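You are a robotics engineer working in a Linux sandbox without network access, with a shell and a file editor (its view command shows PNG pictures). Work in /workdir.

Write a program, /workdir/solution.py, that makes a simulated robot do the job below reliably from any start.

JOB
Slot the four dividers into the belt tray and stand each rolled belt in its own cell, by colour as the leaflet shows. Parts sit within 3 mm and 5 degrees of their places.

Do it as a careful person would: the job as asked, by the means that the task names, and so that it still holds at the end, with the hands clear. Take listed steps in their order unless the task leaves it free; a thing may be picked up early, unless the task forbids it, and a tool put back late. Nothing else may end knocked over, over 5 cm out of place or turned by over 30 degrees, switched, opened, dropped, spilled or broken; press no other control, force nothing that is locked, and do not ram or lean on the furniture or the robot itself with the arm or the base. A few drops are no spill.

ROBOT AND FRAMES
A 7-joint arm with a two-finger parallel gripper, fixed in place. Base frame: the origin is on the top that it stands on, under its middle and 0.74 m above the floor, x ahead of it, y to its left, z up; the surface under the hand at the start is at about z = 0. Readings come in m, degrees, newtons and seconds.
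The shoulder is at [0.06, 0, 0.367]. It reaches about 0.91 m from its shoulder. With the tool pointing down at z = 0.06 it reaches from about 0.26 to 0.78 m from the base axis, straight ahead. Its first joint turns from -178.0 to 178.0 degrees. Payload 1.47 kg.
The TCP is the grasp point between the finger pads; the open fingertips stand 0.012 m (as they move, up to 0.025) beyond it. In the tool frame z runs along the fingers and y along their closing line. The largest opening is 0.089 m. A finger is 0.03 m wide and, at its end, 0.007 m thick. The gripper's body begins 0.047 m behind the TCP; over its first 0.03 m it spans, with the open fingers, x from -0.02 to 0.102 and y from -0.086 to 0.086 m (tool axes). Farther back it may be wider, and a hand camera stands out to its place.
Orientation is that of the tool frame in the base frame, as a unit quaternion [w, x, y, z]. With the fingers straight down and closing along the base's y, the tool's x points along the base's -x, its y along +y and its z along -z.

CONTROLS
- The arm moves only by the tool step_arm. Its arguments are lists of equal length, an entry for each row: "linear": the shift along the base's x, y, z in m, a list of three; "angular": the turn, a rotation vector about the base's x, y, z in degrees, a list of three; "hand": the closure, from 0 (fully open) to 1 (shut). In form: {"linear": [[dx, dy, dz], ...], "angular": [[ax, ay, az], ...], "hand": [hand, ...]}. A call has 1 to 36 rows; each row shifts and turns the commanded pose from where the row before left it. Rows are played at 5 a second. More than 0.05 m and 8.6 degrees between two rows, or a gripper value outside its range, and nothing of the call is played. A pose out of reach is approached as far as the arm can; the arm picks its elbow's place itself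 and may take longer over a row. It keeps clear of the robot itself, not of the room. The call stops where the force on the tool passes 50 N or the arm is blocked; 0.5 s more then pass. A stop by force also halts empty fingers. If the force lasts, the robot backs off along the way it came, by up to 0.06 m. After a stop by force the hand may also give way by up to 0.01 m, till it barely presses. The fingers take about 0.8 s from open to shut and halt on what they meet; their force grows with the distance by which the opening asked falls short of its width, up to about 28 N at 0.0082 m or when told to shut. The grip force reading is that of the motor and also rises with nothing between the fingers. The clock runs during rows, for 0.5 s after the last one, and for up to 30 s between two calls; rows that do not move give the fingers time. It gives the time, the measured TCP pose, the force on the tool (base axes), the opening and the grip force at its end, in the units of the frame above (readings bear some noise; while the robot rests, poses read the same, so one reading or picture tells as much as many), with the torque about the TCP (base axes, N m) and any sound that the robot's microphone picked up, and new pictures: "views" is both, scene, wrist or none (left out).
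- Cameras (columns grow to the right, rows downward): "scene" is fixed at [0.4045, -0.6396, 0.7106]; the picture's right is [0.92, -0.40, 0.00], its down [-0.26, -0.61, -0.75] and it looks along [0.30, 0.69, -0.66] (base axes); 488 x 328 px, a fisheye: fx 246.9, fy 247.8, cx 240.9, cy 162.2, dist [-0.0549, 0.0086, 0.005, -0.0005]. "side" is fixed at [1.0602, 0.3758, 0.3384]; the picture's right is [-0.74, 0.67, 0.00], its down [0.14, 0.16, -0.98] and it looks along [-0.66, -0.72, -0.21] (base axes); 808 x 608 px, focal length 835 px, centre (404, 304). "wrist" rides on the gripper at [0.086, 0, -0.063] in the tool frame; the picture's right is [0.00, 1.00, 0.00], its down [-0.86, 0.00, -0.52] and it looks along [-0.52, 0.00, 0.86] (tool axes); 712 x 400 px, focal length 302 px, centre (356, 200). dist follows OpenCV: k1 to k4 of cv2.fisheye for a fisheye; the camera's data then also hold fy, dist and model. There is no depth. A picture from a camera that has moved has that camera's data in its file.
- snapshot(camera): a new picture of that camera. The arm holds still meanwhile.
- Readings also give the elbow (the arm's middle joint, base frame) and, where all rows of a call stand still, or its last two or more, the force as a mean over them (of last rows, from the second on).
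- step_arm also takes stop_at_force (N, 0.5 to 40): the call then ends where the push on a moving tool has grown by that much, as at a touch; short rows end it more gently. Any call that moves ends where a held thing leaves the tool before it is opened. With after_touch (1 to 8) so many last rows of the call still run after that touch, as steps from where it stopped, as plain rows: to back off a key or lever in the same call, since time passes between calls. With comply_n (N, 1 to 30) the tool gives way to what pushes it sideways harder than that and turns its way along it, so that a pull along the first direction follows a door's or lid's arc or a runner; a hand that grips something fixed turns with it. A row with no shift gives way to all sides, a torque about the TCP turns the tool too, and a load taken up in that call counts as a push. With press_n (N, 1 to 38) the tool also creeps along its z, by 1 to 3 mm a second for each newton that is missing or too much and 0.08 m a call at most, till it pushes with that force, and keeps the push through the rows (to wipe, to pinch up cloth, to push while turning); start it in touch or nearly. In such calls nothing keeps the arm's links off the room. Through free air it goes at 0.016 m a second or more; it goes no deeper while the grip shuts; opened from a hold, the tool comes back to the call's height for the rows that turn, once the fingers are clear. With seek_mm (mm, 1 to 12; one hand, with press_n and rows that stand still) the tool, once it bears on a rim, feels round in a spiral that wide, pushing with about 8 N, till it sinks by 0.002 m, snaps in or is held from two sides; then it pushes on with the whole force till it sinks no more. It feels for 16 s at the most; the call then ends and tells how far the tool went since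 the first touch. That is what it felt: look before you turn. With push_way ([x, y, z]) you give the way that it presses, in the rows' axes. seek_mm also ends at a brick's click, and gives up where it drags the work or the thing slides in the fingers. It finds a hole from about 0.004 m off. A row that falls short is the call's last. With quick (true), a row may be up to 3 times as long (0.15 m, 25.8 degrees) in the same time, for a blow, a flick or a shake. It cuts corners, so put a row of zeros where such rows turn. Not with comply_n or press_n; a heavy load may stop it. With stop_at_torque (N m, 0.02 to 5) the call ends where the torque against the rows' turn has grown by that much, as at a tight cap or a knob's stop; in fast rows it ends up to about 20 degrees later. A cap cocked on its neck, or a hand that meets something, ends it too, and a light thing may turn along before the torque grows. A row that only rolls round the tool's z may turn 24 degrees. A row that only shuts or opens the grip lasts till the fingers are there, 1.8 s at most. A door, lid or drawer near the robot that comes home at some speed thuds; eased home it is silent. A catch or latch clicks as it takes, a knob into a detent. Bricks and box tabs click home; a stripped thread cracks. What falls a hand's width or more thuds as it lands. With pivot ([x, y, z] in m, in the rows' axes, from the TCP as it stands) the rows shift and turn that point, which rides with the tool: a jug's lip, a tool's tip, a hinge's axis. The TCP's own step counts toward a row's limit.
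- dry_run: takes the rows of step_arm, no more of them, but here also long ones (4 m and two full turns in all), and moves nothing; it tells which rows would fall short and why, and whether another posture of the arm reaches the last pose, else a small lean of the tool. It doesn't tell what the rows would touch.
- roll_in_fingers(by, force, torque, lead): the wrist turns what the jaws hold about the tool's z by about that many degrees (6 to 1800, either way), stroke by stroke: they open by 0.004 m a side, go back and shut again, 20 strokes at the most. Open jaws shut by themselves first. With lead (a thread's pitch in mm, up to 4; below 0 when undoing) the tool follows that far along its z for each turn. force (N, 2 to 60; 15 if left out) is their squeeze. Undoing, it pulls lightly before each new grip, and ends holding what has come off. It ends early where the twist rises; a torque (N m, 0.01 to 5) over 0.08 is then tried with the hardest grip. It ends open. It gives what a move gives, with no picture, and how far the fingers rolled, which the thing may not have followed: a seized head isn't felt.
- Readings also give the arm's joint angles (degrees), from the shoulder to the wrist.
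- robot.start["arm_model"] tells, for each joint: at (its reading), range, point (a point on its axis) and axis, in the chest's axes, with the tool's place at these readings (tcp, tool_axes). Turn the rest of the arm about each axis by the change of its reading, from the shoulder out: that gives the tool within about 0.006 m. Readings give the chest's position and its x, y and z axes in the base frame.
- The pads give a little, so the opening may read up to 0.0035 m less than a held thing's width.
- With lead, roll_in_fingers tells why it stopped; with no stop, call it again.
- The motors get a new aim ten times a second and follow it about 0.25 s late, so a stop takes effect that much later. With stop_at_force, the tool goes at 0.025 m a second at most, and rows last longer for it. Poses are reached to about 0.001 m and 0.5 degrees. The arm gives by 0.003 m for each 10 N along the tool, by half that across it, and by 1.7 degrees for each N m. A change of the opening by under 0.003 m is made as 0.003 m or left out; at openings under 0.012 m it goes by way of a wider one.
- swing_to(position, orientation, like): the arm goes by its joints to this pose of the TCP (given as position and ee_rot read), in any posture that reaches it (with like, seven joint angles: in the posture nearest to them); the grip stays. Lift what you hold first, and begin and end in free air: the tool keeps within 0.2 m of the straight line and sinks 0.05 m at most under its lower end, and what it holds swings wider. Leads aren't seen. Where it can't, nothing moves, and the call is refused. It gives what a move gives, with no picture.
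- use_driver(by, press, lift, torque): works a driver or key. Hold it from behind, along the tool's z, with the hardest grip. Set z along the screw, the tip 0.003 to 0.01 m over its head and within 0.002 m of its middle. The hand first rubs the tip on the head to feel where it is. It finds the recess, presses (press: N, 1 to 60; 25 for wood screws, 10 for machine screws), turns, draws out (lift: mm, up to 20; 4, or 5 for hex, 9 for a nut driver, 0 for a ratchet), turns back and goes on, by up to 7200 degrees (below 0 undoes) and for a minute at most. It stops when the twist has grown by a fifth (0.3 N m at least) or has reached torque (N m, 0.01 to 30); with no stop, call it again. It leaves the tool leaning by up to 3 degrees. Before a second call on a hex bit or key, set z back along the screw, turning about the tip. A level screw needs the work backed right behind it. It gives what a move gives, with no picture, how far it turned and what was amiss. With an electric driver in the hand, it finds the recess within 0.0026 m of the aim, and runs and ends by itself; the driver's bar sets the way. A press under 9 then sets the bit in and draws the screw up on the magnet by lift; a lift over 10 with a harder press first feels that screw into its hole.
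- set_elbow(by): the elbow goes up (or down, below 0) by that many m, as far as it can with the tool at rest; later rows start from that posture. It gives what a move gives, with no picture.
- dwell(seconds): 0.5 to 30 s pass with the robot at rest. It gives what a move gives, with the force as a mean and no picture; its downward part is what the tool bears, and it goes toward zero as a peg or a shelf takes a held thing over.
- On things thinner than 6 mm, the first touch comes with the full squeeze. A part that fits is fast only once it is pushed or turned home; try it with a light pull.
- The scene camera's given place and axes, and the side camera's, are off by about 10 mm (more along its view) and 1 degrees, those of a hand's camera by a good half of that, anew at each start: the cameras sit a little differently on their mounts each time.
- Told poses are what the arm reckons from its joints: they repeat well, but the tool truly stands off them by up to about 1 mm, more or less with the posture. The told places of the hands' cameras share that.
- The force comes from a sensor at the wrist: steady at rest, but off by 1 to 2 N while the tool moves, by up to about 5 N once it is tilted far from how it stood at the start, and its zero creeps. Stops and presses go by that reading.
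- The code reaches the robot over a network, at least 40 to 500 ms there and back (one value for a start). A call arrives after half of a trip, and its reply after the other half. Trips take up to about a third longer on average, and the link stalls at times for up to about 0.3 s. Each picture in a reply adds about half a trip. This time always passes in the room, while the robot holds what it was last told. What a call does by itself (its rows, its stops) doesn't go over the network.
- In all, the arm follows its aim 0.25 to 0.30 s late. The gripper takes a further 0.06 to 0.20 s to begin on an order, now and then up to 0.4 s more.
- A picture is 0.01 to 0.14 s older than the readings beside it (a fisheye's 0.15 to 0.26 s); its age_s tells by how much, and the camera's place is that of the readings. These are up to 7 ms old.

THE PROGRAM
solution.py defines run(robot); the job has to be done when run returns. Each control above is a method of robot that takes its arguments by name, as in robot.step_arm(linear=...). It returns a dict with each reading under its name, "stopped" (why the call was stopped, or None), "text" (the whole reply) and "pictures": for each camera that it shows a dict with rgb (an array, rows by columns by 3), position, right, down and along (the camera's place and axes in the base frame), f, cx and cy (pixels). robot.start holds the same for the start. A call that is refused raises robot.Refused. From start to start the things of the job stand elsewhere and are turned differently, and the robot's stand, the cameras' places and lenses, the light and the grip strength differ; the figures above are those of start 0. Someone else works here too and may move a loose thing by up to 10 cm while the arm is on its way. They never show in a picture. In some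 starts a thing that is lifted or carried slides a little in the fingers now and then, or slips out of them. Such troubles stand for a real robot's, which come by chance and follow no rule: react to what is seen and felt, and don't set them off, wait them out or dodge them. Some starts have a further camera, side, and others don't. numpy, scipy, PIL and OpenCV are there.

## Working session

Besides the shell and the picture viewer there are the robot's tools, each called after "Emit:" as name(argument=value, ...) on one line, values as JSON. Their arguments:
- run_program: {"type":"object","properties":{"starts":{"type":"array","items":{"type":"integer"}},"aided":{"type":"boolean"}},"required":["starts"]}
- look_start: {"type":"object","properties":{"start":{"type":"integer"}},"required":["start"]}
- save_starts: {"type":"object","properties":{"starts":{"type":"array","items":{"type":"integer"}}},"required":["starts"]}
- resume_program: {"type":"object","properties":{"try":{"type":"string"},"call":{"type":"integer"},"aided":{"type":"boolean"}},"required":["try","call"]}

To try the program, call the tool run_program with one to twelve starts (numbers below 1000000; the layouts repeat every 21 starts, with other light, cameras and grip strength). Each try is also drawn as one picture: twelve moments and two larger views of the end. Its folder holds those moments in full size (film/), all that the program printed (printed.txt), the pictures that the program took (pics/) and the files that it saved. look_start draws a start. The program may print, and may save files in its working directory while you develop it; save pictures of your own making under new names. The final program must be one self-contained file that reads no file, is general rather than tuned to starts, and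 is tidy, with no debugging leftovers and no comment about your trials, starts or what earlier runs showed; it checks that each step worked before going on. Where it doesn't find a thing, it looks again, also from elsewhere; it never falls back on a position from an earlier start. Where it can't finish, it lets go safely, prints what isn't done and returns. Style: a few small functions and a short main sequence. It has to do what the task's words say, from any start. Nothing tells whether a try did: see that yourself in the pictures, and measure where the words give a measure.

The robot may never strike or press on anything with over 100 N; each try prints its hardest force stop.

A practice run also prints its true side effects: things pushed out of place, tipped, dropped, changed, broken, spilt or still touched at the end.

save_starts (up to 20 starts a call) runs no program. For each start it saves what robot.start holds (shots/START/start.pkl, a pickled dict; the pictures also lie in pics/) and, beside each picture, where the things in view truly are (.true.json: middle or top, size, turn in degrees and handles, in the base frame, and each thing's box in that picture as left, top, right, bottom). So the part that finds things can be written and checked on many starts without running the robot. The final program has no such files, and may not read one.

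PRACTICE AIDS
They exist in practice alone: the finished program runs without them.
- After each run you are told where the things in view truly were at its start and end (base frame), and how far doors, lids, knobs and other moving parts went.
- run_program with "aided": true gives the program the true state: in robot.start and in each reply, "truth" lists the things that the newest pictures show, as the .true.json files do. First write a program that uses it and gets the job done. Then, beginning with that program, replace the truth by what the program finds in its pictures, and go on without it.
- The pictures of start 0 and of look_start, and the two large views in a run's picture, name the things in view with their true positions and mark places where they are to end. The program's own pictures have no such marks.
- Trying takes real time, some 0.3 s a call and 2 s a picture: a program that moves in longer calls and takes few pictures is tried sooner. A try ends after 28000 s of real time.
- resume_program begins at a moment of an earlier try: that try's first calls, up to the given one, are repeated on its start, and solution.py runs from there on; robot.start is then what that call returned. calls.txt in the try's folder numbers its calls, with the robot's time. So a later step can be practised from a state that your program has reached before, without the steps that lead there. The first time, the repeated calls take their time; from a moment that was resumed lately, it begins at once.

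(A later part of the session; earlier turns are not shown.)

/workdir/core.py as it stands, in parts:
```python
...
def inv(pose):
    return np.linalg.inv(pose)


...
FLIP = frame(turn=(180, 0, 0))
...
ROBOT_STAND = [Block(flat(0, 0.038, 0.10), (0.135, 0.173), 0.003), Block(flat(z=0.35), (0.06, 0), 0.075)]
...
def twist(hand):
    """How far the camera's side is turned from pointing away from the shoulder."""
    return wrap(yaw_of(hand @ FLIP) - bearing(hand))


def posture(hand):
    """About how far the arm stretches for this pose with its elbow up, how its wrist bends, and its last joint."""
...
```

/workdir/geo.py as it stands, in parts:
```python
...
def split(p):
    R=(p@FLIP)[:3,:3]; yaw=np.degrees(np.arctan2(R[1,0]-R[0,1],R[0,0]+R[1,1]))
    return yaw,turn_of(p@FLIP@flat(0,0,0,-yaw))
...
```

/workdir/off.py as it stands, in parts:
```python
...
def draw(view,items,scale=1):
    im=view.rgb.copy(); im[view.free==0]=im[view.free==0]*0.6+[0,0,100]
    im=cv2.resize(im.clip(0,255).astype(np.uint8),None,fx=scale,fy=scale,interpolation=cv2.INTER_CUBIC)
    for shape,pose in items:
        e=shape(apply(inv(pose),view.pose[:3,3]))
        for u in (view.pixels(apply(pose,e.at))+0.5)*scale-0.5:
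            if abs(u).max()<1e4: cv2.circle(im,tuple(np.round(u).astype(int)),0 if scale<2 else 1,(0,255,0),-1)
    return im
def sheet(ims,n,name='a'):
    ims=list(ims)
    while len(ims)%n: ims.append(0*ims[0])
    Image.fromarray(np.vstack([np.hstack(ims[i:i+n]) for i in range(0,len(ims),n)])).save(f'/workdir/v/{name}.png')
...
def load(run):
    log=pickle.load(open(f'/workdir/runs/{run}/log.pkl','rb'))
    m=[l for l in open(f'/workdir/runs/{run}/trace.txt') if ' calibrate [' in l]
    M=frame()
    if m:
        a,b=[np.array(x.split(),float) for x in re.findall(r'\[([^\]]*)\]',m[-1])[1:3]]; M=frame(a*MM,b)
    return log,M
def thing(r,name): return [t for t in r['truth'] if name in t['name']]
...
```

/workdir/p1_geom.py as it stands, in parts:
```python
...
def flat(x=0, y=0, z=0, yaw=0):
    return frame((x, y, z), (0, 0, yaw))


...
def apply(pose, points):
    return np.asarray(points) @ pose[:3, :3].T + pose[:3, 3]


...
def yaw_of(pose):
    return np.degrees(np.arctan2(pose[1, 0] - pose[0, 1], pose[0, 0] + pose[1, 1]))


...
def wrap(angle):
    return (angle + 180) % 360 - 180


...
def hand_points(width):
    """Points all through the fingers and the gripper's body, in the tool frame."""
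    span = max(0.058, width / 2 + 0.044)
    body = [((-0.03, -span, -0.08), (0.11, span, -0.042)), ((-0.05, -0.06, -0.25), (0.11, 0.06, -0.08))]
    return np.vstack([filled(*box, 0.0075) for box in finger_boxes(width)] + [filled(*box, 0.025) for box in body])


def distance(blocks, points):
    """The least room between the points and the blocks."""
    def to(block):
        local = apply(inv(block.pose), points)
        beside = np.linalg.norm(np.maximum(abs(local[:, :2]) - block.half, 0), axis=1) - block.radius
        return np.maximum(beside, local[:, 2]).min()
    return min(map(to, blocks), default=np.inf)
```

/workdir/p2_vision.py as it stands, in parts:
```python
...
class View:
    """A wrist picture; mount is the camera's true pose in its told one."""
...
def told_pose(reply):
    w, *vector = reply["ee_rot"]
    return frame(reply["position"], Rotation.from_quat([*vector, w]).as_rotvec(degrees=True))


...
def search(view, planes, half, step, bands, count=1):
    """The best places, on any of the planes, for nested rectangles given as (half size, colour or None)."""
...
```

Emit:
run_program(starts=[7,9,13,14,15,16,17,18], aided=true)

```text
start 7: the program ran to its end; ended at 717 s after 449 calls; force stops 0; side effects: none; picture: runs/013_start7/film.png
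truly, at the start (base frame, m): long divider middle [0.395, 0.32, 0.025], turned -90.0 degrees; short divider middle [0.345, 0.51, 0.025], turned 0.0 degrees; short divider middle [0.345, 0.56, 0.025], turned 0.0 degrees; short divider middle [0.345, 0.61, 0.025], turned 0.0 degrees; purple belt roll middle [0.288, 0.115, 0.029], turned -150.0 degrees; brown belt roll middle [0.184, 0.623, 0.029], turned 148.0 degrees; red belt roll middle [0.378, 0.12, 0.029], turned -156.0 degrees; yellow belt roll middle [0.198, 0.081, 0.029], turned -173.0 degrees; blue belt roll middle [0.169, 0.516, 0.029], turned 31.0 degrees; green belt roll middle [0.277, 0.03, 0.029], turned -76.0 degrees; white belt roll middle [0.378, 0.035, 0.029], turned -168.0 degrees; belt tray middle [0.255, 0.32, 0.028], turned -90.0 degrees; belt board middle [0.29, 0.32, 0.01], turned -90.0 degrees; leaflet middle [0.535, 0.32, 0.133], turned -90.0 degrees
truly, at the end (base frame, m): long divider middle [0.255, 0.32, 0.031], turned -90.0 degrees; short divider middle [0.255, 0.251, 0.031], turned 0.0 degrees; short divider middle [0.256, 0.32, 0.031], turned 0.0 degrees; short divider middle [0.255, 0.389, 0.031], turned 0.0 degrees; purple belt roll middle [0.287, 0.423, 0.035], turned -148.0 degrees; brown belt roll middle [0.288, 0.354, 0.035], turned -149.0 degrees; red belt roll middle [0.288, 0.285, 0.035], turned -149.0 degrees; yellow belt roll middle [0.288, 0.217, 0.035], turned -149.0 degrees; blue belt roll middle [0.218, 0.423, 0.035], turned -151.0 degrees; green belt roll middle [0.22, 0.354, 0.035], turned -149.0 degrees; white belt roll middle [0.219, 0.285, 0.035], turned -151.0 degrees; belt tray middle [0.255, 0.32, 0.028], turned -90.0 degrees; belt board middle [0.29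, 0.32, 0.01], turned -90.0 degrees; leaflet middle [0.535, 0.32, 0.133], turned -90.0 degrees
Going on, as the tray isn't to be seen.

start 9: the program ran to its end; ended at 235 s after 182 calls; force stops 0; side effects: none; picture: runs/013_start9/film.png
truly, at the start (base frame, m): long divider middle [0.576, 0.018, 0.025], turned -135.0 degrees; short divider middle [0.675, 0.188, 0.025], turned -45.0 degrees; short divider middle [0.711, 0.223, 0.025], turned -45.0 degrees; short divider middle [0.746, 0.258, 0.025], turned -45.0 degrees; purple belt roll middle [0.357, -0.03, 0.029], turned 29.0 degrees; brown belt roll middle [0.638, 0.371, 0.029], turned 6.0 degrees; red belt roll middle [0.423, -0.112, 0.029], turned 159.0 degrees; yellow belt roll middle [0.268, -0.012, 0.029], turned 142.0 degrees; blue belt roll middle [0.581, 0.295, 0.029], turned 177.0 degrees; green belt roll middle [0.234, -0.09, 0.029], turned -64.0 degrees; white belt roll middle [0.363, -0.171, 0.029], turned 148.0 degrees; belt tray middle [0.477, 0.117, 0.028], turned -135.0 degrees; belt board middle [0.502, 0.092, 0.01], turned -135.0 degrees
truly, at the end (base frame, m): long divider middle [0.478, 0.117, 0.031], turned -135.0 degrees; short divider middle [0.527, 0.165, 0.031], turned 135.0 degrees; short divider middle [0.711, 0.223, 0.025], turned -45.0 degrees; short divider middle [0.746, 0.258, 0.025], turned -45.0 degrees; purple belt roll middle [0.357, -0.03, 0.029], turned 29.0 degrees; brown belt roll middle [0.638, 0.371, 0.029], turned 6.0 degrees; red belt roll middle [0.423, -0.112, 0.029], turned 159.0 degrees; yellow belt roll middle [0.268, -0.012, 0.029], turned 142.0 degrees; blue belt roll middle [0.581, 0.295, 0.029], turned 177.0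 degrees; green belt roll middle [0.234, -0.09, 0.029], turned -64.0 degrees; white belt roll middle [0.363, -0.171, 0.029], turned 148.0 degrees; belt tray middle [0.477, 0.117, 0.028], turned -135.0 degrees; belt board middle [0.502, 0.092, 0.01], turned -135.0 degrees
Going on, as the hand can't get there.
Going on, as the hand can't get there.
Going on, as the hand can't get there.
Going on, as the hand can't get there.
Going on, as the hand can't get there.
Going on, as the hand can't get there.
Going on, as the hand can't get there.
Stopped, as the hand can't get there. Not done: middle short divider, right short divider, purple belt, brown belt, red belt, yellow belt, white belt, green belt, blue belt.

start 13: the program ran to its end; ended at 534 s after 335 calls; force stops 0; side effects: none; picture: runs/013_start13/film.png
truly, at the start (base frame, m): long divider middle [0.395, 0.42, 0.025], turned -90.0 degrees; short divider middle [0.345, 0.61, 0.025], turned 0.0 degrees; short divider middle [0.345, 0.66, 0.025], turned 0.0 degrees; short divider middle [0.345, 0.71, 0.025], turned 0.0 degrees; purple belt roll middle [0.273, 0.23, 0.029], turned -8.0 degrees; brown belt roll middle [0.163, 0.726, 0.029], turned -113.0 degrees; red belt roll middle [0.379, 0.231, 0.029], turned 41.0 degrees; yellow belt roll middle [0.198, 0.181, 0.029], turned -173.0 degrees; blue belt roll middle [0.174, 0.616, 0.029], turned 61.0 degrees; green belt roll middle [0.228, 0.105, 0.029], turned -70.0 degrees; white belt roll middle [0.324, 0.103, 0.029], turned 27.0 degrees; belt tray middle [0.255, 0.42, 0.028], turned -90.0 degrees; belt board middle [0.29, 0.42, 0.01], turned -90.0 degrees
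truly, at the end (base frame, m): long divider middle [0.255, 0.42, 0.031], turned -90.0 degrees; short divider middle [0.255, 0.351, 0.031], turned 0.0 degrees; short divider middle [0.255, 0.489, 0.031], turned 0.0 degrees; short divider middle [0.254, 0.42, 0.031], turned 0.0 degrees; purple belt roll middle [0.287, 0.523, 0.035], turned -148.0 degrees; brown belt roll middle [0.287, 0.453, 0.035], turned -148.0 degrees; red belt roll middle [0.288, 0.385, 0.035], turned -148.0 degrees; yellow belt roll middle [0.287, 0.317, 0.035], turned -149.0 degrees; blue belt roll middle [0.219, 0.523, 0.035], turned -149.0 degrees; green belt roll middle [0.22, 0.454, 0.035], turned -149.0 degrees; white belt roll middle [0.219, 0.385, 0.035], turned -148.0 degrees; belt tray middle [0.255, 0.42, 0.028], turned -90.0 degrees; belt board middle [0.29, 0.42, 0.01], turned -90.0 degrees; leaflet middle [0.535, 0.42, 0.133], turned -90.0 degrees
Going on, as the fingers missed the green belt.

start 14: the program ran to its end; ended at 530 s after 330 calls; force stops 0; side effects: none; picture: runs/013_start14/film.png
truly, at the start (base frame, m): long divider middle [0.395, 0.37, 0.025], turned -90.0 degrees; short divider middle [0.345, 0.56, 0.025], turned 0.0 degrees; short divider middle [0.345, 0.61, 0.025], turned 0.0 degrees; short divider middle [0.345, 0.66, 0.025], turned 0.0 degrees; purple belt roll middle [0.288, 0.165, 0.029], turned -150.0 degrees; brown belt roll middle [0.208, 0.654, 0.029], turned -125.0 degrees; red belt roll middle [0.378, 0.17, 0.029], turned -156.0 degrees; yellow belt roll middle [0.198, 0.131, 0.029], turned -173.0 degrees; blue belt roll middle [0.175, 0.575, 0.029], turned -173.0 degrees; green belt roll middle [0.288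, 0.079, 0.029], turned -130.0 degrees; white belt roll middle [0.412, 0.095, 0.029], turned 89.0 degrees; belt tray middle [0.255, 0.37, 0.028], turned -90.0 degrees; belt board middle [0.29, 0.37, 0.01], turned -90.0 degrees; leaflet middle [0.535, 0.37, 0.133], turned -90.0 degrees
truly, at the end (base frame, m): long divider middle [0.255, 0.37, 0.031], turned -90.0 degrees; short divider middle [0.255, 0.301, 0.031], turned 0.0 degrees; short divider middle [0.255, 0.37, 0.031], turned 0.0 degrees; short divider middle [0.255, 0.439, 0.031], turned 0.0 degrees; purple belt roll middle [0.289, 0.473, 0.035], turned -150.0 degrees; brown belt roll middle [0.288, 0.404, 0.035], turned -149.0 degrees; red belt roll middle [0.288, 0.335, 0.035], turned -149.0 degrees; yellow belt roll middle [0.288, 0.265, 0.035], turned -149.0 degrees; blue belt roll middle [0.219, 0.472, 0.035], turned -148.0 degrees; green belt roll middle [0.219, 0.404, 0.035], turned -150.0 degrees; white belt roll middle [0.219, 0.336, 0.035], turned -149.0 degrees; belt tray middle [0.255, 0.37, 0.028], turned -90.0 degrees; belt board middle [0.29, 0.37, 0.01], turned -90.0 degrees; leaflet middle [0.535, 0.37, 0.133], turned -90.0 degrees

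start 15: the program ran to its end; ended at 641 s after 400 calls; force stops 0; side effects: none; picture: runs/013_start15/film.png
truly, at the start (base frame, m): long divider middle [0.395, 0.42, 0.025], turned -90.0 degrees; short divider middle [0.345, 0.61, 0.025], turned 0.0 degrees; short divider middle [0.345, 0.66, 0.025], turned 0.0 degrees; short divider middle [0.345, 0.71, 0.025], turned 0.0 degrees; purple belt roll middle [0.288, 0.215, 0.029], turned -150.0 degrees; brown belt roll middle [0.189, 0.694, 0.029], turned 92.0 degrees; red belt roll middle [0.369, 0.233, 0.029], turned -170.0 degrees; yellow belt roll middle [0.198, 0.181, 0.029], turned -173.0 degrees; blue belt roll middle [0.148, 0.616, 0.029], turned -79.0 degrees; green belt roll middle [0.288, 0.129, 0.029], turned -130.0 degrees; white belt roll middle [0.388, 0.106, 0.029], turned -177.0 degrees; belt tray middle [0.255, 0.42, 0.028], turned -90.0 degrees; belt board middle [0.29, 0.42, 0.01], turned -90.0 degrees; leaflet middle [0.543, 0.37, 0.133], turned -92.0 degrees
truly, at the end (base frame, m): long divider middle [0.255, 0.42, 0.031], turned -90.0 degrees; short divider middle [0.255, 0.489, 0.031], turned 0.0 degrees; short divider middle [0.255, 0.352, 0.031], turned 0.0 degrees; short divider middle [0.255, 0.421, 0.031], turned 0.0 degrees; purple belt roll middle [0.288, 0.524, 0.035], turned -150.0 degrees; brown belt roll middle [0.287, 0.454, 0.035], turned -149.0 degrees; red belt roll middle [0.288, 0.386, 0.035], turned -149.0 degrees; yellow belt roll middle [0.288, 0.317, 0.035], turned -150.0 degrees; blue belt roll middle [0.219, 0.524, 0.035], turned -149.0 degrees; green belt roll middle [0.22, 0.454, 0.035], turned -150.0 degrees; white belt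 roll middle [0.219, 0.386, 0.035], turned -150.0 degrees; belt tray middle [0.255, 0.42, 0.028], turned -90.0 degrees; belt board middle [0.29, 0.42, 0.01], turned -90.0 degrees; leaflet middle [0.543, 0.37, 0.133], turned -92.0 degrees
Going on, as the right short divider doesn't go in.

start 16: the program ran to its end; ended at 605 s after 404 calls; force stops 0; side effects: none; picture: runs/013_start16/film.png
truly, at the start (base frame, m): long divider middle [0.395, 0.42, 0.025], turned -90.0 degrees; short divider middle [0.345, 0.61, 0.025], turned 0.0 degrees; short divider middle [0.345, 0.66, 0.025], turned 0.0 degrees; short divider middle [0.345, 0.71, 0.025], turned 0.0 degrees; purple belt roll middle [0.288, 0.215, 0.029], turned -150.0 degrees; brown belt roll middle [0.151, 0.713, 0.029], turned 70.0 degrees; red belt roll middle [0.378, 0.22, 0.029], turned -156.0 degrees; yellow belt roll middle [0.198, 0.181, 0.029], turned -173.0 degrees; blue belt roll middle [0.203, 0.619, 0.029], turned -138.0 degrees; green belt roll middle [0.255, 0.103, 0.029], turned -10.0 degrees; white belt roll middle [0.378, 0.135, 0.029], turned -167.0 degrees; leaflet middle [0.537, 0.371, 0.133], turned -91.0 degrees; belt board middle [0.29, 0.42, 0.01], turned -90.0 degrees; belt tray middle [0.255, 0.42, 0.028], turned -90.0 degrees
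truly, at the end (base frame, m): long divider middle [0.254, 0.42, 0.031], turned -90.0 degrees; short divider middle [0.254, 0.42, 0.031], turned 0.0 degrees; short divider middle [0.254, 0.351, 0.031], turned 0.0 degrees; short divider middle [0.254, 0.489, 0.031], turned 0.0 degrees; purple belt roll middle [0.289, 0.523, 0.035], turned -151.0 degrees; brown belt roll middle [0.287, 0.455, 0.035], turned -150.0 degrees; red belt roll middle [0.287, 0.385, 0.035], turned -150.0 degrees; yellow belt roll middle [0.286, 0.317, 0.035], turned -149.0 degrees; blue belt roll middle [0.218, 0.523, 0.035], turned -150.0 degrees; green belt roll middle [0.217, 0.454, 0.035], turned -150.0 degrees; white belt roll middle [0.217, 0.385, 0.035], turned -150.0 degrees; belt tray middle [0.254, 0.42, 0.028], turned -90.0 degrees; belt board middle [0.29, 0.42, 0.01], turned -90.0 degrees; leaflet middle [0.537, 0.371, 0.133], turned -91.0 degrees
Going on, as the right short divider doesn't go in.
Going on, as the fingers missed the purple belt.

start 17: the program ran to its end; ended at 582 s after 378 calls; force stops 0; side effects: none; picture: runs/013_start17/film.png
truly, at the start (base frame, m): long divider middle [0.395, 0.37, 0.025], turned -90.0 degrees; short divider middle [0.345, 0.56, 0.025], turned 0.0 degrees; short divider middle [0.345, 0.61, 0.025], turned 0.0 degrees; short divider middle [0.345, 0.66, 0.025], turned 0.0 degrees; purple belt roll middle [0.289, 0.182, 0.029], turned -2.0 degrees; brown belt roll middle [0.168, 0.676, 0.029], turned -71.0 degrees; red belt roll middle [0.381, 0.15, 0.029], turned 175.0 degrees; yellow belt roll middle [0.198, 0.131, 0.029], turned -173.0 degrees; blue belt roll middle [0.21, 0.56, 0.029], turned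 77.0 degrees; green belt roll middle [0.277, 0.111, 0.029], turned -14.0 degrees; white belt roll middle [0.388, 0.056, 0.029], turned 21.0 degrees; leaflet middle [0.543, 0.384, 0.133], turned -88.0 degrees; belt tray middle [0.255, 0.37, 0.028], turned -90.0 degrees; belt board middle [0.29, 0.37, 0.01], turned -90.0 degrees
truly, at the end (base frame, m): long divider middle [0.255, 0.37, 0.031], turned -90.0 degrees; short divider middle [0.256, 0.439, 0.031], turned 0.0 degrees; short divider middle [0.255, 0.301, 0.031], turned 0.0 degrees; short divider middle [0.255, 0.37, 0.031], turned 0.0 degrees; purple belt roll middle [0.289, 0.474, 0.035], turned -148.0 degrees; brown belt roll middle [0.288, 0.405, 0.035], turned -149.0 degrees; red belt roll middle [0.288, 0.335, 0.035], turned -148.0 degrees; yellow belt roll middle [0.289, 0.267, 0.035], turned -149.0 degrees; blue belt roll middle [0.22, 0.473, 0.035], turned -149.0 degrees; green belt roll middle [0.219, 0.404, 0.035], turned -151.0 degrees; white belt roll middle [0.219, 0.336, 0.035], turned -151.0 degrees; belt tray middle [0.255, 0.37, 0.028], turned -90.0 degrees; belt board middle [0.29, 0.37, 0.01], turned -90.0 degrees; leaflet middle [0.543, 0.384, 0.133], turned -88.0 degrees

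start 18: the program ran to its end; ended at 544 s after 356 calls; force stops 0; side effects: none; picture: runs/013_start18/film.png
truly, at the start (base frame, m): long divider middle [0.42, -0.395, 0.025], turned 180.0 degrees; short divider middle [0.61, -0.345, 0.025], turned -90.0 degrees; short divider middle [0.66, -0.345, 0.025], turned -90.0 degrees; short divider middle [0.71, -0.345, 0.025], turned -90.0 degrees; purple belt roll middle [0.215, -0.288, 0.029], turned 120.0 degrees; brown belt roll middle [0.721, -0.135, 0.026], turned 6.0 degrees; red belt roll middle [0.22, -0.378, 0.029], turned 114.0 degrees; yellow belt roll middle [0.181, -0.198, 0.029], turned 97.0 degrees; blue belt roll middle [0.628, -0.186, 0.029], turned -102.0 degrees; green belt roll middle [0.123, -0.322, 0.029], turned 177.0 degrees; white belt roll middle [0.122, -0.414, 0.029], turned 52.0 degrees; belt tray middle [0.42, -0.255, 0.028], turned 180.0 degrees; belt board middle [0.42, -0.29, 0.01], turned 180.0 degrees; leaflet middle [0.42, -0.535, 0.133], turned 180.0 degrees
truly, at the end (base frame, m): long divider middle [0.42, -0.255, 0.031], turned 180.0 degrees; short divider middle [0.352, -0.255, 0.031], turned 90.0 degrees; short divider middle [0.42, -0.255, 0.031], turned -90.0 degrees; short divider middle [0.489, -0.256, 0.031], turned -90.0 degrees; purple belt roll middle [0.524, -0.289, 0.035], turned 121.0 degrees; brown belt roll middle [0.454, -0.288, 0.035], turned 122.0 degrees; red belt roll middle [0.385, -0.289, 0.035], turned 122.0 degrees; yellow belt roll middle [0.316, -0.289, 0.035], turned 120.0 degrees; blue belt roll middle [0.523, -0.22, 0.035], turned 121.0 degrees; green belt roll middle [0.455, -0.219, 0.035], turned 119.0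 degrees; white belt roll middle [0.385, -0.219, 0.035], turned 121.0 degrees; belt tray middle [0.42, -0.255, 0.028], turned 180.0 degrees; belt board middle [0.42, -0.29, 0.01], turned 180.0 degrees; leaflet middle [0.42, -0.535, 0.133], turned 180.0 degrees
```

```bash
cd /workdir && cp core.py core_013.py; echo == 7; head -14 runs/013_start7/trace.txt | cut -c1-150; echo == 9; sed -n '30,44p' runs/013_start9/trace.txt | cut -c1-190; echo == 13; grep -B5 "fingers missed" runs/013_start13/trace.txt | cut -c1-190; echo == 16;  grep -B5 "fingers missed" runs/013_start16/trace.txt | cut -c1-190; grep -h "OFF\|NONE" runs/013*/trace.txt | head; python3 slides.py 013_start{7,9,13,14,15,16,17,18} | cut -c1-150
```

```text
== 7
  2     4s   unwind [53.4, -23.4, 1.2, 136.7, 1.0, 41.8, -0.9]
  3     5s find_tray [266.3 321.2 0.0 y-90.1 t0.0]
 18    26s calibrate [255.8 319.7 0.0 y-90.0 t0.0] [-2.16  2.7  11.25] [-0.44 -0.61 -0.08]
 22    33s leaflet [0.8 34.3 0.0 y-0.1 t0.0] ['pur', 'bro', 'red', 'yel', 'whi', 'gre', 'blu']
 22    33s scan lon[  0 140] lef[-290   90] mid[-240   90] rig[-190   90] pur[205  35] bro[-299  -69] red[200 125] yel[240 -54] whi[285 125] gre[287  
 25    56s scan lon[  0 140] lef[-290   90] mid[-240   90] rig[-190   90] pur[205  35] bro[-299  -69] red[200 125] yel[240 -54] whi[285 125] gre[287  
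 25    56s == PART long divider
 29    62s   measure long divider [0.0 139.9 39.0 y180.0 t0.0] q0.83
 29    62s   plans 6 (0.0 [-6.5 0.0 11.0 y-0.0 t15.0] l0 seat) (0.0 [6.5 -0.0 11.0 y180.0 t15.0] l0 seat)
 33    71s   hover d [-0.17 -0.14  0.  ] [0.   0.   0.03] q0.82
 35    75s     play True 6 dz -0.0 [0.1, -0.2, 0.1] [0.03, 0.0, 0.01] 
 37    78s   picked w 0.0061 [0.0, 0.1, -0.3] [12.0, 22.8, 27.3, 139.3, 9.3, 11.1, -62.1]
 42    83s   in_hand d [ 0.23 -0.12  0.52] [ 0.   -0.07  0.11] q0.88
 42    83s   tray True [255.9 319.7 -0.3 y-90.0 t0.0] q0.90
== 9
 83   141s     play True 3 dz -0.2 [-0.1, 0.0, 0.0] [-0.03, 0.01, 0.05] 
 84   144s     play False 8 dz 3.0 [0.3, 0.1, 0.1] [-0.02, 0.02, 0.0] stopped in row 14: the force on the tool changed b
 87   148s   tray True [477.5 116.3 -0.0 y-135.0 t0.0] q0.84
 87   148s   measure left short divider [-69.3 -0.1 45.0 y90.1 t0.0] q0.71
 87   148s == PART middle short divider
 94   156s   measure middle short divider None q0.34
 94   156s scan lon[0 0] lef[-69   0] mid[ 257 -106] rig[-291   89] pur[190  15] bro[-292  -69] red[199 126] yel[240 -54] whi[284 126] gre[314 -27] blu[-199  -48]
101   164s   measure middle short divider [257.5 -107.1 28.0 y-179.8 t0.0] q0.80
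101   164s   plans 0
105   168s   TROUBLE in travel : the hand can't get there
105   168s == PART middle short divider
112   174s   measure middle short divider [258.1 -107.6 28.0 y-179.8 t0.0] q0.78
112   174s   plans 0
116   178s   TROUBLE in travel : the hand can't get there
116   178s == PART middle short divider
== 13
265   417s == PART green belt
270   423s   measure green belt [313.3 -27.5 46.4 y19.9 t0.0] q0.86
270   423s   plans 8 (0.5 [-3.6 1.8 11.4 y-26.0 t10.0] l0 seat) (0.8 [-3.0 2.6 11.4 y-41.0 t10.0] l0 seat)
275   436s   hover d [-0.89 -0.15 -0.03] [-0.13 -0.03 -0.05] q0.78
277   439s     play False 6 dz 31.2 [-0.2, -0.1, -0.2] [0.0, -0.01, -0.01] stopped in row 6: the arm was blocked (arm near th
279   440s   TROUBLE in pick_up : the fingers missed the green belt
== 16
214   317s == PART purple belt
219   323s   measure purple belt [204.8 37.4 46.1 y-59.7 t0.0] q0.90
219   323s   plans 8 (0.0 [0.0 0.0 9.1 y-26.0 t0.0] l0 seat) (0.3 [0.0 0.0 9.1 y-41.0 t0.0] l0 seat)
223   330s   hover d [ 0.18 -0.23 -0.11] [-0.03  0.07  0.02] q0.77
225   333s     play True 6 dz 0.1 [-0.1, 0.1, 0.1] [-0.02, -0.01, 0.0] 
228   337s   TROUBLE in pick_up : the fingers missed the purple belt
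327   512s   inspect white belt [-1.72  0.21  0.17] [ 0.36 -0.16  3.41] OFF
327   512s   inspect green belt [-0.16  0.12  0.36] [0.13 0.73 3.24] OFF
326   503s   inspect green belt [-0.82  0.95 -0.26] [0.02 0.33 3.4 ] OFF
330   526s   inspect white belt [-1.58  1.54  0.2 ] [0.33 0.13 3.01] OFF
330   526s   inspect blue belt [-0.14  0.06  0.19] [0.06 0.27 3.61] OFF
418   674s   inspect blue belt [-0.3  -0.71 -0.27] [-0.15  0.1   4.52] OFF
== 013_start7
 368 579s blue b d [-0.3 -0.6 -0.4  2.4 24. ] tilt 24 z 0.400 w 0.0462
 374 596s blue b d [ -0.3  -0.1   0.1  -2.1 -10. ] tilt 14 z 0.400 w 0.0462
 376 601s blue b d [-0.1 -0.3  0.9  2.2 11. ] tilt 25 z 0.400 w 0.0462
 383 617s blue b d [ -0.    1.6  -0.3  -2.1 -25. ] tilt 0 z 0.114 w 0.0462
== 013_start9
== 013_start13
== 013_start14
== 013_start15
 175 296s short  d [ 1.7 -1.4 -3.3  0.4 -1. ] tilt 0 z 0.048 w 0.006
== 013_start16
 178 269s short  d [ 1.  -0.6 -2.3 -0.7 -1. ] tilt 0 z 0.050 w 0.006
 225 333s MOVED purple belt roll [ 26. -82.   0.] hand 26 mm away 0
== 013_start17
 78 136s short  d [-0.1 -0.3  2.  -0.1  2. ] tilt 2 z 0.106 w 0.0061
== 013_start18
 196 303s brown  d [ -0.3   2.    0.7  -0.1 -21. ] tilt 2 z 0.111 w 0.0467
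```

```bash
cd /workdir && for s in 15 16; do echo == $s; awk '/PART right/{c++} c==1' runs/013_start$s/trace.txt | grep -v "tray True\|settle" | head -24 | cut -c1-140; done; echo; grep -h "in_hand" runs/013*/trace.txt | awk '{print $NF}' | sort | uniq -c | tr '\n' ' '; grep -c "play False 3" runs/013*/trace.txt
```

```text
== 15
118   210s == PART right short divider
123   216s   measure right short divider [-240.4 90.3 39.1 y90.0 t0.0] q0.87
123   216s   plans 4 (0.0 [17.5 0.0 11.0 y-0.0 t15.0] l0 seat) (1.5 [-24.0 -0.0 8.0 y180.0 t0.0] l0 seat)
129   225s   hover d [-0.17  0.24  0.  ] [ 0.    0.   -0.03] q0.89
131   228s     play True 6 dz -0.0 [0.7, 0.5, -0.2] [-0.08, 0.09, -0.02] 
133   232s   picked w 0.006 [0.2, 0.5, -0.6] [68.3, 67.2, 2.0, 51.7, -19.4, 57.2, 78.9]
138   239s   in_hand d [ 0.94 -0.14  6.24] [-0.    8.14 -0.03] q0.96
142   246s     play True 3 dz -0.2 [-0.6, 0.4, 0.0] [-0.08, -0.07, -0.04] 
143   247s     play False 8 dz 24.9 [0.3, 0.4, -0.7] [-0.04, 0.01, -0.02] stopped in row 4: the force on the tool changed by
148   253s   in_hand d [-0.69 -0.04 -0.23] [ 0.   -5.58  0.03] q0.96
151   259s     play False 3 dz 4.1 [0.4, 0.3, -0.2] [-0.11, -0.05, -0.01] stopped in row 7: the force on the tool changed by
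156   264s   in_hand d [-0.07 -0.02  0.02] [ 0.   -0.01  0.03] q0.95
161   273s     play False 3 dz 4.1 [0.6, 0.4, -0.2] [-0.08, 0.0, -0.03] stopped in row 8: the force on the tool changed by
166   279s   in_hand d [ 0.07 -0.02  4.48] [0.   6.3  0.02] q0.97
171   287s     play False 3 dz 3.7 [0.1, 0.3, -0.2] [-0.05, -0.04, -0.01] stopped in row 7: the force on the tool changed by
172   288s   TROUBLE in slot_in : the right short divider doesn't go in
172   288s   LAY ASIDE
175   296s     play False 10 dz 17.1 [0.1, 0.4, 0.2] [-0.12, 0.06, -0.04] stopped in row 12: the force on the tool changed b
== 16
119   189s == PART right short divider
124   195s   measure right short divider [-240.0 88.8 39.0 y90.0 t0.0] q0.83
124   195s   plans 5 (0.0 [17.5 0.0 11.0 y-0.0 t15.0] l0 seat) (1.5 [-24.0 -0.0 8.0 y180.0 t0.0] l0 seat)
131   202s   hover d [0.21 0.1  0.  ] [ 0.    0.   -0.02] q0.88
133   206s     play True 6 dz 0.1 [-0.2, 0.0, 0.3] [0.0, -0.02, -0.01] 
135   209s   picked w 0.006 [-0.8, 0.1, 0.1] [72.1, 66.8, -5.8, 52.8, -10.7, 55.7, 76.0]
140   215s   in_hand d [ 0.52 -0.29  5.93] [-0.01  8.05 -0.12] q0.94
144   222s     play False 3 dz 0.5 [-0.5, -0.2, 0.3] [-0.02, -0.06, 0.0] stopped in row 9: the force on the tool changed by
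149   227s   in_hand d [-0.07 -0.02  0.02] [-0.   -0.01 -0.01] q0.88
154   234s     play False 3 dz 0.9 [-0.2, 0.0, 0.5] [-0.04, -0.06, -0.02] stopped in row 8: the force on the tool changed by
159   240s   in_hand d [0.26 0.02 0.02] [-0.   -0.01 -0.01] q0.90
164   247s     play False 3 dz 1.4 [-0.4, 0.0, 0.3] [0.01, -0.02, -0.01] stopped in row 9: the force on the tool changed by
169   252s   in_hand d [0.   0.02 0.02] [-0.   -0.01 -0.02] q0.91
174   260s     play False 3 dz 1.6 [0.3, -0.1, 0.5] [0.02, 0.01, 0.0] stopped in row 9: the force on the tool changed by
175   261s   TROUBLE in slot_in : the right short divider doesn't go in
175   261s   LAY ASIDE
178   269s     play False 10 dz 14.3 [-0.3, -0.3, 0.9] [0.0, -0.02, 0.01] stopped in row 12: the force on the tool changed b

      1 q0.56       1 q0.59       1 q0.60       1 q0.67       1 q0.70       1 q0.74       5 q0.75       2 q0.76       3 q0.77       3 q0.78      10 q0.79       4 q0.80       9 q0.81       7 q0.82       6 q0.83      10 q0.84       1 q0.85       2 q0.86       1 q0.87       4 q0.88       1 q0.89       4 q0.90       4 q0.91       3 q0.92       3 q0.94       4 q0.95       5 q0.96       2 q0.97 runs/013_start13/trace.txt:0
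runs/013_start14/trace.txt:0
runs/013_start15/trace.txt:4
runs/013_start16/trace.txt:4
runs/013_start17/trace.txt:0
runs/013_start18/trace.txt:1
runs/013_start7/trace.txt:1
runs/013_start9/trace.txt:0
```

```bash
cd /workdir && cat > t20.py <<'EOF'
from off import *
rows=[]
for run in sorted(glob.glob('runs/01[123]*')):
    log=pickle.load(open(run+'/log.pkl','rb'))
    for n,k,r in log:
        if 'position' in r and 'joint angles' in r:
            t=told_pose(r); st=posture(t)[0]; blocked='blocked' in (r.get('stopped') or '')
            if blocked or (np.hypot(*t[:2,3])<0.275 and t[2,3]<0.095 and r['gripper_width']>0.055):
                pts=apply(t,hand_points(r['gripper_width']))
                rows.append((blocked,int(run.split('start')[1]),st*1000,distance(ROBOT_STAND[:1],pts)*1000,distance(ROBOT_STAND[1:],pts)*1000,twist(t),*t[:3,3]*1000,*r['joint angles'][1:6]))
rows=np.array(sorted(rows,key=lambda r:(-r[0],r[3]))); np.set_printoptions(precision=0)
print('blocked start stretch plate column twist xyz j2..j6'); print(rows[:22].round().astype(int))
EOF
python3 t20.py; sed -n '1,8p' runs/013_start9/trace.txt | cut -c1-200;  grep -n "tray False" runs/013*/trace.txt | head; grep -h "  tray True" runs/013*/trace.txt | awk '{print $NF}' | sort | uniq -c | head -12 | tr '\n' ' '
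```

```text
blocked start stretch plate column twist xyz j2..j6
[[   1   13  158   25    9 -129  227  110   88   -9   39  176   -4   18]
 [   1    8  155   26    5 -130  226  106   90  -10   37  177   -2   19]
 [   0    8  163    1   66  109  200  180   60    8   -2  172  -49   -1]
 [   0    5  163    2   67  109  201  179   60    7   -5  175  -17   -2]
 [   0   10  162    2   66  109  200  179   60    7    6  175   18   -2]
 [   0   12  169    2   35  132  179 -202   60    9   -9  170   57    2]
 [   0   12  168    2   36  130  180 -200   60    7   -2  174   -8   -2]
 [   0   18  170    2   62  115  180 -200   55    9    0  174   -1   -3]
 [   0    4  162    2   66  109  200  180   60    7    2  176   -5   -2]
 [   0    2  168    2   44  125  180 -200   60    8    2  171  -46    0]
 [   0    2  187    3   45  147  102 -249   60    9   -5  169   31    2]
 [   0   13  184    9   65  110  204  178   57    9   -7  167   60   13]
 [   0   15  185    9   66  109  203  179   57    8   16  168   51   10]
 [   0   13  174   10    2 -144  229  111   57    6    8  172  -36   12]
 [   0   16  185   10   66  110  203  178   57    9  -12  167   60   14]
 [   0    8  162   10    5 -130  225  107   62    5   28  172  -51   14]
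 [   0   14  187   20   19  120  206  127   58    7   -4  168   47   23]
 [   0   17  188   20   19  120  208  128   59  -12 -124  171   15   17]
 [   0    3  171   21   31  121  270  -18   61    6  -14  170   53   13]
 [   0   13  158   25    9 -129  227  110   88   -9   39  176   -4   18]
 [   0    8  155   26    5 -130  226  106   90  -10   37  177   -2   19]
 [   0    7  171   32   35  -48  209   77   59    5   23  173   32   21]]
  2     4s   unwind [49.0, -23.5, 1.6, 136.8, 1.4, 41.7, -1.1]
  3     5s find_tray [481.3 118.3 0.0 y-135.0 t0.0]
 17    24s calibrate [477.5 116.6 0.0 y-135.0 t0.0] [-2.41  2.75 -6.9 ] [-0.11  0.    0.03]
 21    32s leaflet [0.7 34.0 0.0 y0.0 t0.0] ['pur', 'bro', 'red', 'yel', 'whi', 'gre', 'blu']
 21    32s scan lon[  0 140] lef[-190   89] mid[245 -99] rig[-291   90] pur[190  15] bro[-292  -68] red[200 126] yel[240 -53] whi[285 126] gre[315 -27] blu[-199  -48]
 21    32s == PART long divider
 26    58s   measure long divider [-0.0 139.9 39.0 y-180.0 t0.0] q0.76
 26    58s   plans 6 (0.0 [-6.5 0.0 11.0 y-0.0 t15.0] l0 seat) (0.0 [6.5 -0.0 11.0 y180.0 t15.0] l0 seat)
runs/013_start7/trace.txt:185:366   574s   tray False [255.5 320.1 0.1 y-90.1 t0.0] q0.33
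      1 q0.60       1 q0.61       1 q0.62       6 q0.63       7 q0.64       9 q0.65      11 q0.66      15 q0.67       8 q0.68       9 q0.69      16 q0.70      17 q0.71 
```

```bash
cd /workdir && cat > t22.py <<'EOF'
# yaw of rolls: truth before grip, in hand, after release; estimate in hand and after release
from off import *
R=[]
for run in sys.argv[1:]:
    log,M=load(run); L=open(f'runs/{run}/trace.txt').read().split('== PART ')
    for sec in L[1:]:
        name=sec.split()[0]
        if 'belt' not in sec.split('\n')[0] or 'TROUBLE' in sec: continue
        ls=sec.split('\n'); g=lambda w:[l for l in ls if w in l]
        if not g('in_hand'): continue
        ih=int(g('hover d')[0][:3]); ii=int(g('in_hand')[-1][:3]); m=g('measure')[-1]; ie=int(m[:3])
        def T(i):
            while not (log[i][2].get('pictures') and thing(log[i][2],name)): i-=1
            return thing(log[i][2],name)[0],told_pose(log[i][2])
        (a,ta),(b,tb),(c,tc)=T(ih),T(ii),T(ie)
        tray=[t for t in log[ie][2]['truth'] if 'tray' in t['name']]
        if not tray: continue
        ty=tray[0]['yaw']; est=float(re.search(r' y(-?[\d.]+)',m).group(1))
        ra,rb=wrap(a['yaw']-yaw_of(ta@FLIP)),wrap(b['yaw']-yaw_of(tb@FLIP))
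        d=float(re.findall(r'\[([^\]]*)\]',g('in_hand')[-1])[1].split()[2])
        fin=wrap(2*(c['yaw']-ty+61))/2
        R.append((ra,wrap(rb-ra),d,wrap(c['yaw']-yaw_of(tc@FLIP)-rb),fin,wrap(2*(est+61))/2))
R=np.array(R); print('grip yaw | turn in closing (truth) | est | turn at release | final err | est final'); print(len(R),R.mean(0),R.std(0)); print(R[np.argsort(R[:,0])][::3].round(1))
EOF
python3 t22.py 013_start{7,13,14,15,16,17,18}; python3 t22.py 012_start{5,6,8,10} | head -2
```

```text
grip yaw | turn in closing (truth) | est | turn at release | final err | est final
55 [11.47  0.15  0.04  2.    1.87  1.94] [51.54  0.47  0.42  0.97  0.99  0.9 ]
[[-154.4    0.3   -0.3    3.     3.     3.6]
 [-152.4    0.6   -0.4   -0.5    2.     2.8]
 [  25.1   -0.8   -0.9    0.5    0.     0.1]
 [  25.4    0.7   -0.4    2.5    3.     2.3]
 [  25.5    0.6   -0.2    2.5    3.     2.3]
 [  25.6    0.5   -0.2    0.4    1.     0.9]
 [  25.7   -0.4   -0.5    0.4    0.    -0.1]
 [  25.7    0.4   -0.1    2.9    3.     3.1]
 [  25.8    0.2    0.1    2.     2.     2.1]
 [  25.8   -0.3   -0.1    2.5    2.     2.2]
 [  25.9    0.3   -0.1    1.8    2.     3.2]
 [  26.     0.1    0.     2.9    3.     2.5]
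 [  26.1    0.     0.6    1.9    1.     1. ]
 [  26.2    0.3   -0.     1.1    1.     1.6]
 [  26.3   -0.     0.3    3.     3.     2.7]
 [  26.4   -0.5    0.1    2.     1.     1. ]
 [  27.1   -0.4    0.6    1.5    1.     1.1]
 [  40.8    0.1   -0.9    1.4    2.     1.6]
 [  41.8   -0.5   -0.4    2.     2.     2.7]]
grip yaw | turn in closing (truth) | est | turn at release | final err | est final
30 [5.41 0.15 0.23 1.29 1.03 1.22] [55.19  0.48  0.42  0.89  1.02  1.08]
```

```bash
cd /workdir && cat > t23.py <<'EOF'
# in which kind of call did held things slide?
from off import *
for run in sys.argv[1:]:
    log,M=load(run); last=None; t0=None; out=[]
    for i,(n,k,r) in enumerate(log):
        if 'position' not in r or 'truth' not in r: continue
        tool=told_pose(r); closed=r['grasp_force']>5 and k.get('hand',[1])[-1]==1
        th=[t for t in r['truth'] if 'roll' in t['name'] or 'divider' in t['name']]
        if not closed: last=None
        elif th:
            if last is not None: th=[t for t in th if t['name']==name] or th
            t=min(th,key=lambda t:np.linalg.norm(t['centre']-tool[:3,3])); s=apply(inv(tool),t['centre'])*1000
            if last is None: t0=r['time_s']; name=t['name']; z0=tool[2,3]
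            elif np.linalg.norm(s-last)>1.9 and not 'stop_at_force' in k:
                out.append('%d %s %.1f-%.1fs move %.0f/%.0fmm rows %d d%s w%.3f'%(i,name[:5],tp-t0,r['time_s']-t0,np.linalg.norm((tool-ptool)[:2,3])*1000,(tool-ptool)[2,3]*1000,len(k.get('hand',[])),(s-last).round(0),r['gripper_width']))
            last=s
        ptool=tool; tp=r['time_s']
    if out: print(run,*out[:14],sep='\n   ')
EOF
python3 t23.py 011_start4 012_start{4,11,12} 013_start{13,14,15,16,17,18}; head -5 runs/013_start14/calls.txt
```

```text
012_start4
   138 short 3.3-6.6s move 321/-74mm rows 12 d[ 0. -0.  4.] w0.006
   187 purpl 3.1-6.8s move 310/-64mm rows 13 d[-0.  1.  4.] w0.046
012_start11
   57 long  3.2-5.7s move 141/-74mm rows 7 d[-1.  1.  3.] w0.006
   136 short 3.7-6.0s move 198/-1mm rows 11 d[-62.  33. 111.] w0.000
012_start12
   285 red b 3.0-11.0s move 170/0mm rows 36 d[-0. -1.  2.] w0.046
1 0.8 s step_arm
2 3.9 s swing_to
3 4.8 s step_arm
4 6.1 s dry_run
5 10.0 s step_arm
```

```bash
cd /workdir && python3 slides.py 011_start4 012_start{4,11,12} 013_start17 | cut -c1-170; python3 - <<'EOF'
import pickle
log=pickle.load(open('/workdir/runs/012_start12/log.pkl','rb'))
for i,(n,k,r) in enumerate(log):
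    if 'left the tool' in (r.get('stopped') or '') or 'left the tool' in r.get('text',''):
        for j in range(i-3,i+2): print(j,log[j][0],len(log[j][1].get('hand',[])),log[j][2].get('time_s'),log[j][2].get('position'),log[j][2].get('gripper_width'),log[j][2].get('stopped'))
        print(r['text'][:900])
EOF
```

```text
== 011_start4
== 012_start4
 138 233s short  d [0.4 0.1 4.3 0.  4. ] tilt 5 z 0.106 w 0.006
 160 264s short  d [-0.  -0.1 -2.5  0.1 -5. ] tilt 0 z 0.057 w 0.006
 187 304s purple d [-0.1  0.3  3.9  1.6  2. ] tilt 2 z 0.116 w 0.0465
 212 340s brown  d [-0.4  0.4  2.6 -6.8  1. ] tilt 1 z 0.117 w 0.046
 216 345s brown  d [ 0.1  0.3  1.9 -2.3 -1. ] tilt 0 z 0.072 w 0.046
 305 480s green  d [ 0.4 -0.1  1.3  3.9  1. ] tilt 1 z 0.116 w 0.046
 308 484s green  d [-1.  -0.1  6.   1.8  2. ] tilt 3 z 0.078 w 0.046
 359 561s blue b d [  1.8   0.6   0.3  -2.3 -21. ] tilt 2 z 0.116 w 0.0465
== 012_start11
 57 113s long d d [-0.9  0.8  3.1  0.1  0. ] tilt 1 z 0.106 w 0.0059
 136 236s short divider LOST stopped in row 7: the held thing left the tool; the commanded pose is now the measured one  [0.0, 0.0, 1.0]] heard: thud stopped in row 7: th
== 012_start12
 285 447s red be d [-0.1 -1.2  2.3  2.1  2. ] tilt 2 z 0.180 w 0.0464
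 306 478s yellow belt roll LOST stopped in row 5: the held thing left the tool; the commanded pose is now the measured one , 1.0, 0.0], [0.0, 0.0, 1.0]] stopped in row 5:
== 013_start17
 78 136s short  d [-0.1 -0.3  2.  -0.1  2. ] tilt 2 z 0.106 w 0.0061
303 step_arm 1 471.4 [0.1804, -0.2005, 0.1102] 0.0616 None
304 step_arm 11 474.3 [0.1802, -0.2003, 0.06] 0.0616 None
305 step_arm 1 476.1 [0.1802, -0.2001, 0.0599] 0.0468 None
306 step_arm 5 477.7 [0.1806, -0.1994, 0.1103] 0.0348 stopped in row 5: the held thing left the tool; the commanded pose is now the measured one
307 step_arm 1 479.2 [0.1806, -0.1995, 0.1102] 0.0616 None
time_s: 477.7
position: [0.1806, -0.1994, 0.1103]
ee_rot: [0.003, 0.812, 0.583, -0.001]
ft_force: [0.0, -0.4, -0.2]
ft_torque: [0.06, 0.0, 0.01]
gripper_width: 0.0348
grasp_force: 1.1
joint angles: [-64.7, -12.8, 8.2, 176.6, 6.7, 15.9, -134.5]
elbow: [0.0611, 0.016, 0.6642]
joints allow a turn about the tool's z of: [140.0, -90.0]
chest position: [-0.0, 0.0, 0.3669]
chest axes: [[1.0, 0.0, 0.0], [0.0, 1.0, 0.0], [0.0, 0.0, 1.0]]
stopped in row 5: the held thing left the tool; the commanded pose is now the measured one
```

```bash
cd /workdir && sed -n '178,196p' runs/013_start7/trace.txt | cut -c1-150; cat > t16.py <<'EOF'
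from off import *
log,M=load('013_start7')
ims=[]
tray=flat(.2555,.3201,0,-90.1)
for i in (366,368,374,376):
    for j in range(i,i-5,-1):
        if log[j][2].get('pictures'):
            v=View(log[j][2],M); ims.append(draw(v,[(tray_edges,tray)])); print(j); break
sheet(ims,2)
EOF
python3 t16.py
```

```text
351   555s == PART blue belt
356   560s   measure blue belt [-103.4 -34.0 51.9 y-57.7 t0.0] q0.91
356   560s   plans 8 (2.9 [0.0 0.0 17.9 y-26.0 t0.0] l0 seat) (3.2 [0.0 0.0 17.9 y-11.0 t0.0] l0 seat)
360   565s   hover d [ 0.31 -0.37  0.11] [ 0.07  0.06 -0.05] q0.80
362   569s     play True 6 dz 0.1 [0.0, 0.0, -0.2] [0.0, -0.02, -0.03] 
364   573s   picked w 0.0462 [0.0, -0.2, -0.9] [57.1, 18.9, 11.6, 132.3, -7.4, 29.5, -111.3]
366   574s   in_hand d [ 0.68  0.73 -0.16] [0.11 0.53 0.34] q0.83
366   574s   tray False [255.5 320.1 0.1 y-90.1 t0.0] q0.33
368   579s   unwind [56.7, -23.2, 1.7, 136.6, 1.0, 41.9, -0.8]
370   584s   unwind [101.0, -23.4, 2.3, 136.8, 1.3, 41.7, -1.1]
372   590s   unwind [14.0, -23.4, -0.2, 136.7, -0.2, 41.9, 0.3]
374   596s     play False  dz 0.2 [0.2, -0.1, -1.0] [0.01, 0.01, -0.03] SHORT
374   596s   unwind [64.5, -71.0, 25.8, 150.3, 32.6, 86.5, -22.3]
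376   601s   unwind [-31.5, -23.4, 0.1, 136.9, -0.2, 41.4, 0.2]
378   606s   unwind [-136.7, -23.4, -3.0, 136.7, -2.2, 41.8, 1.6]
380   610s   unwind [-74.7, -23.5, -1.4, 136.9, -1.2, 41.5, 1.1]
381   611s   TROUBLE in find_tray : the tray isn't to be seen
381   611s   LAY ASIDE
384   621s     play False 10 dz 10.8 [-0.3, -0.4, 0.5] [-0.01, -0.02, -0.03] stopped in row 13: the force on the tool changed b
366
366
373
375
```

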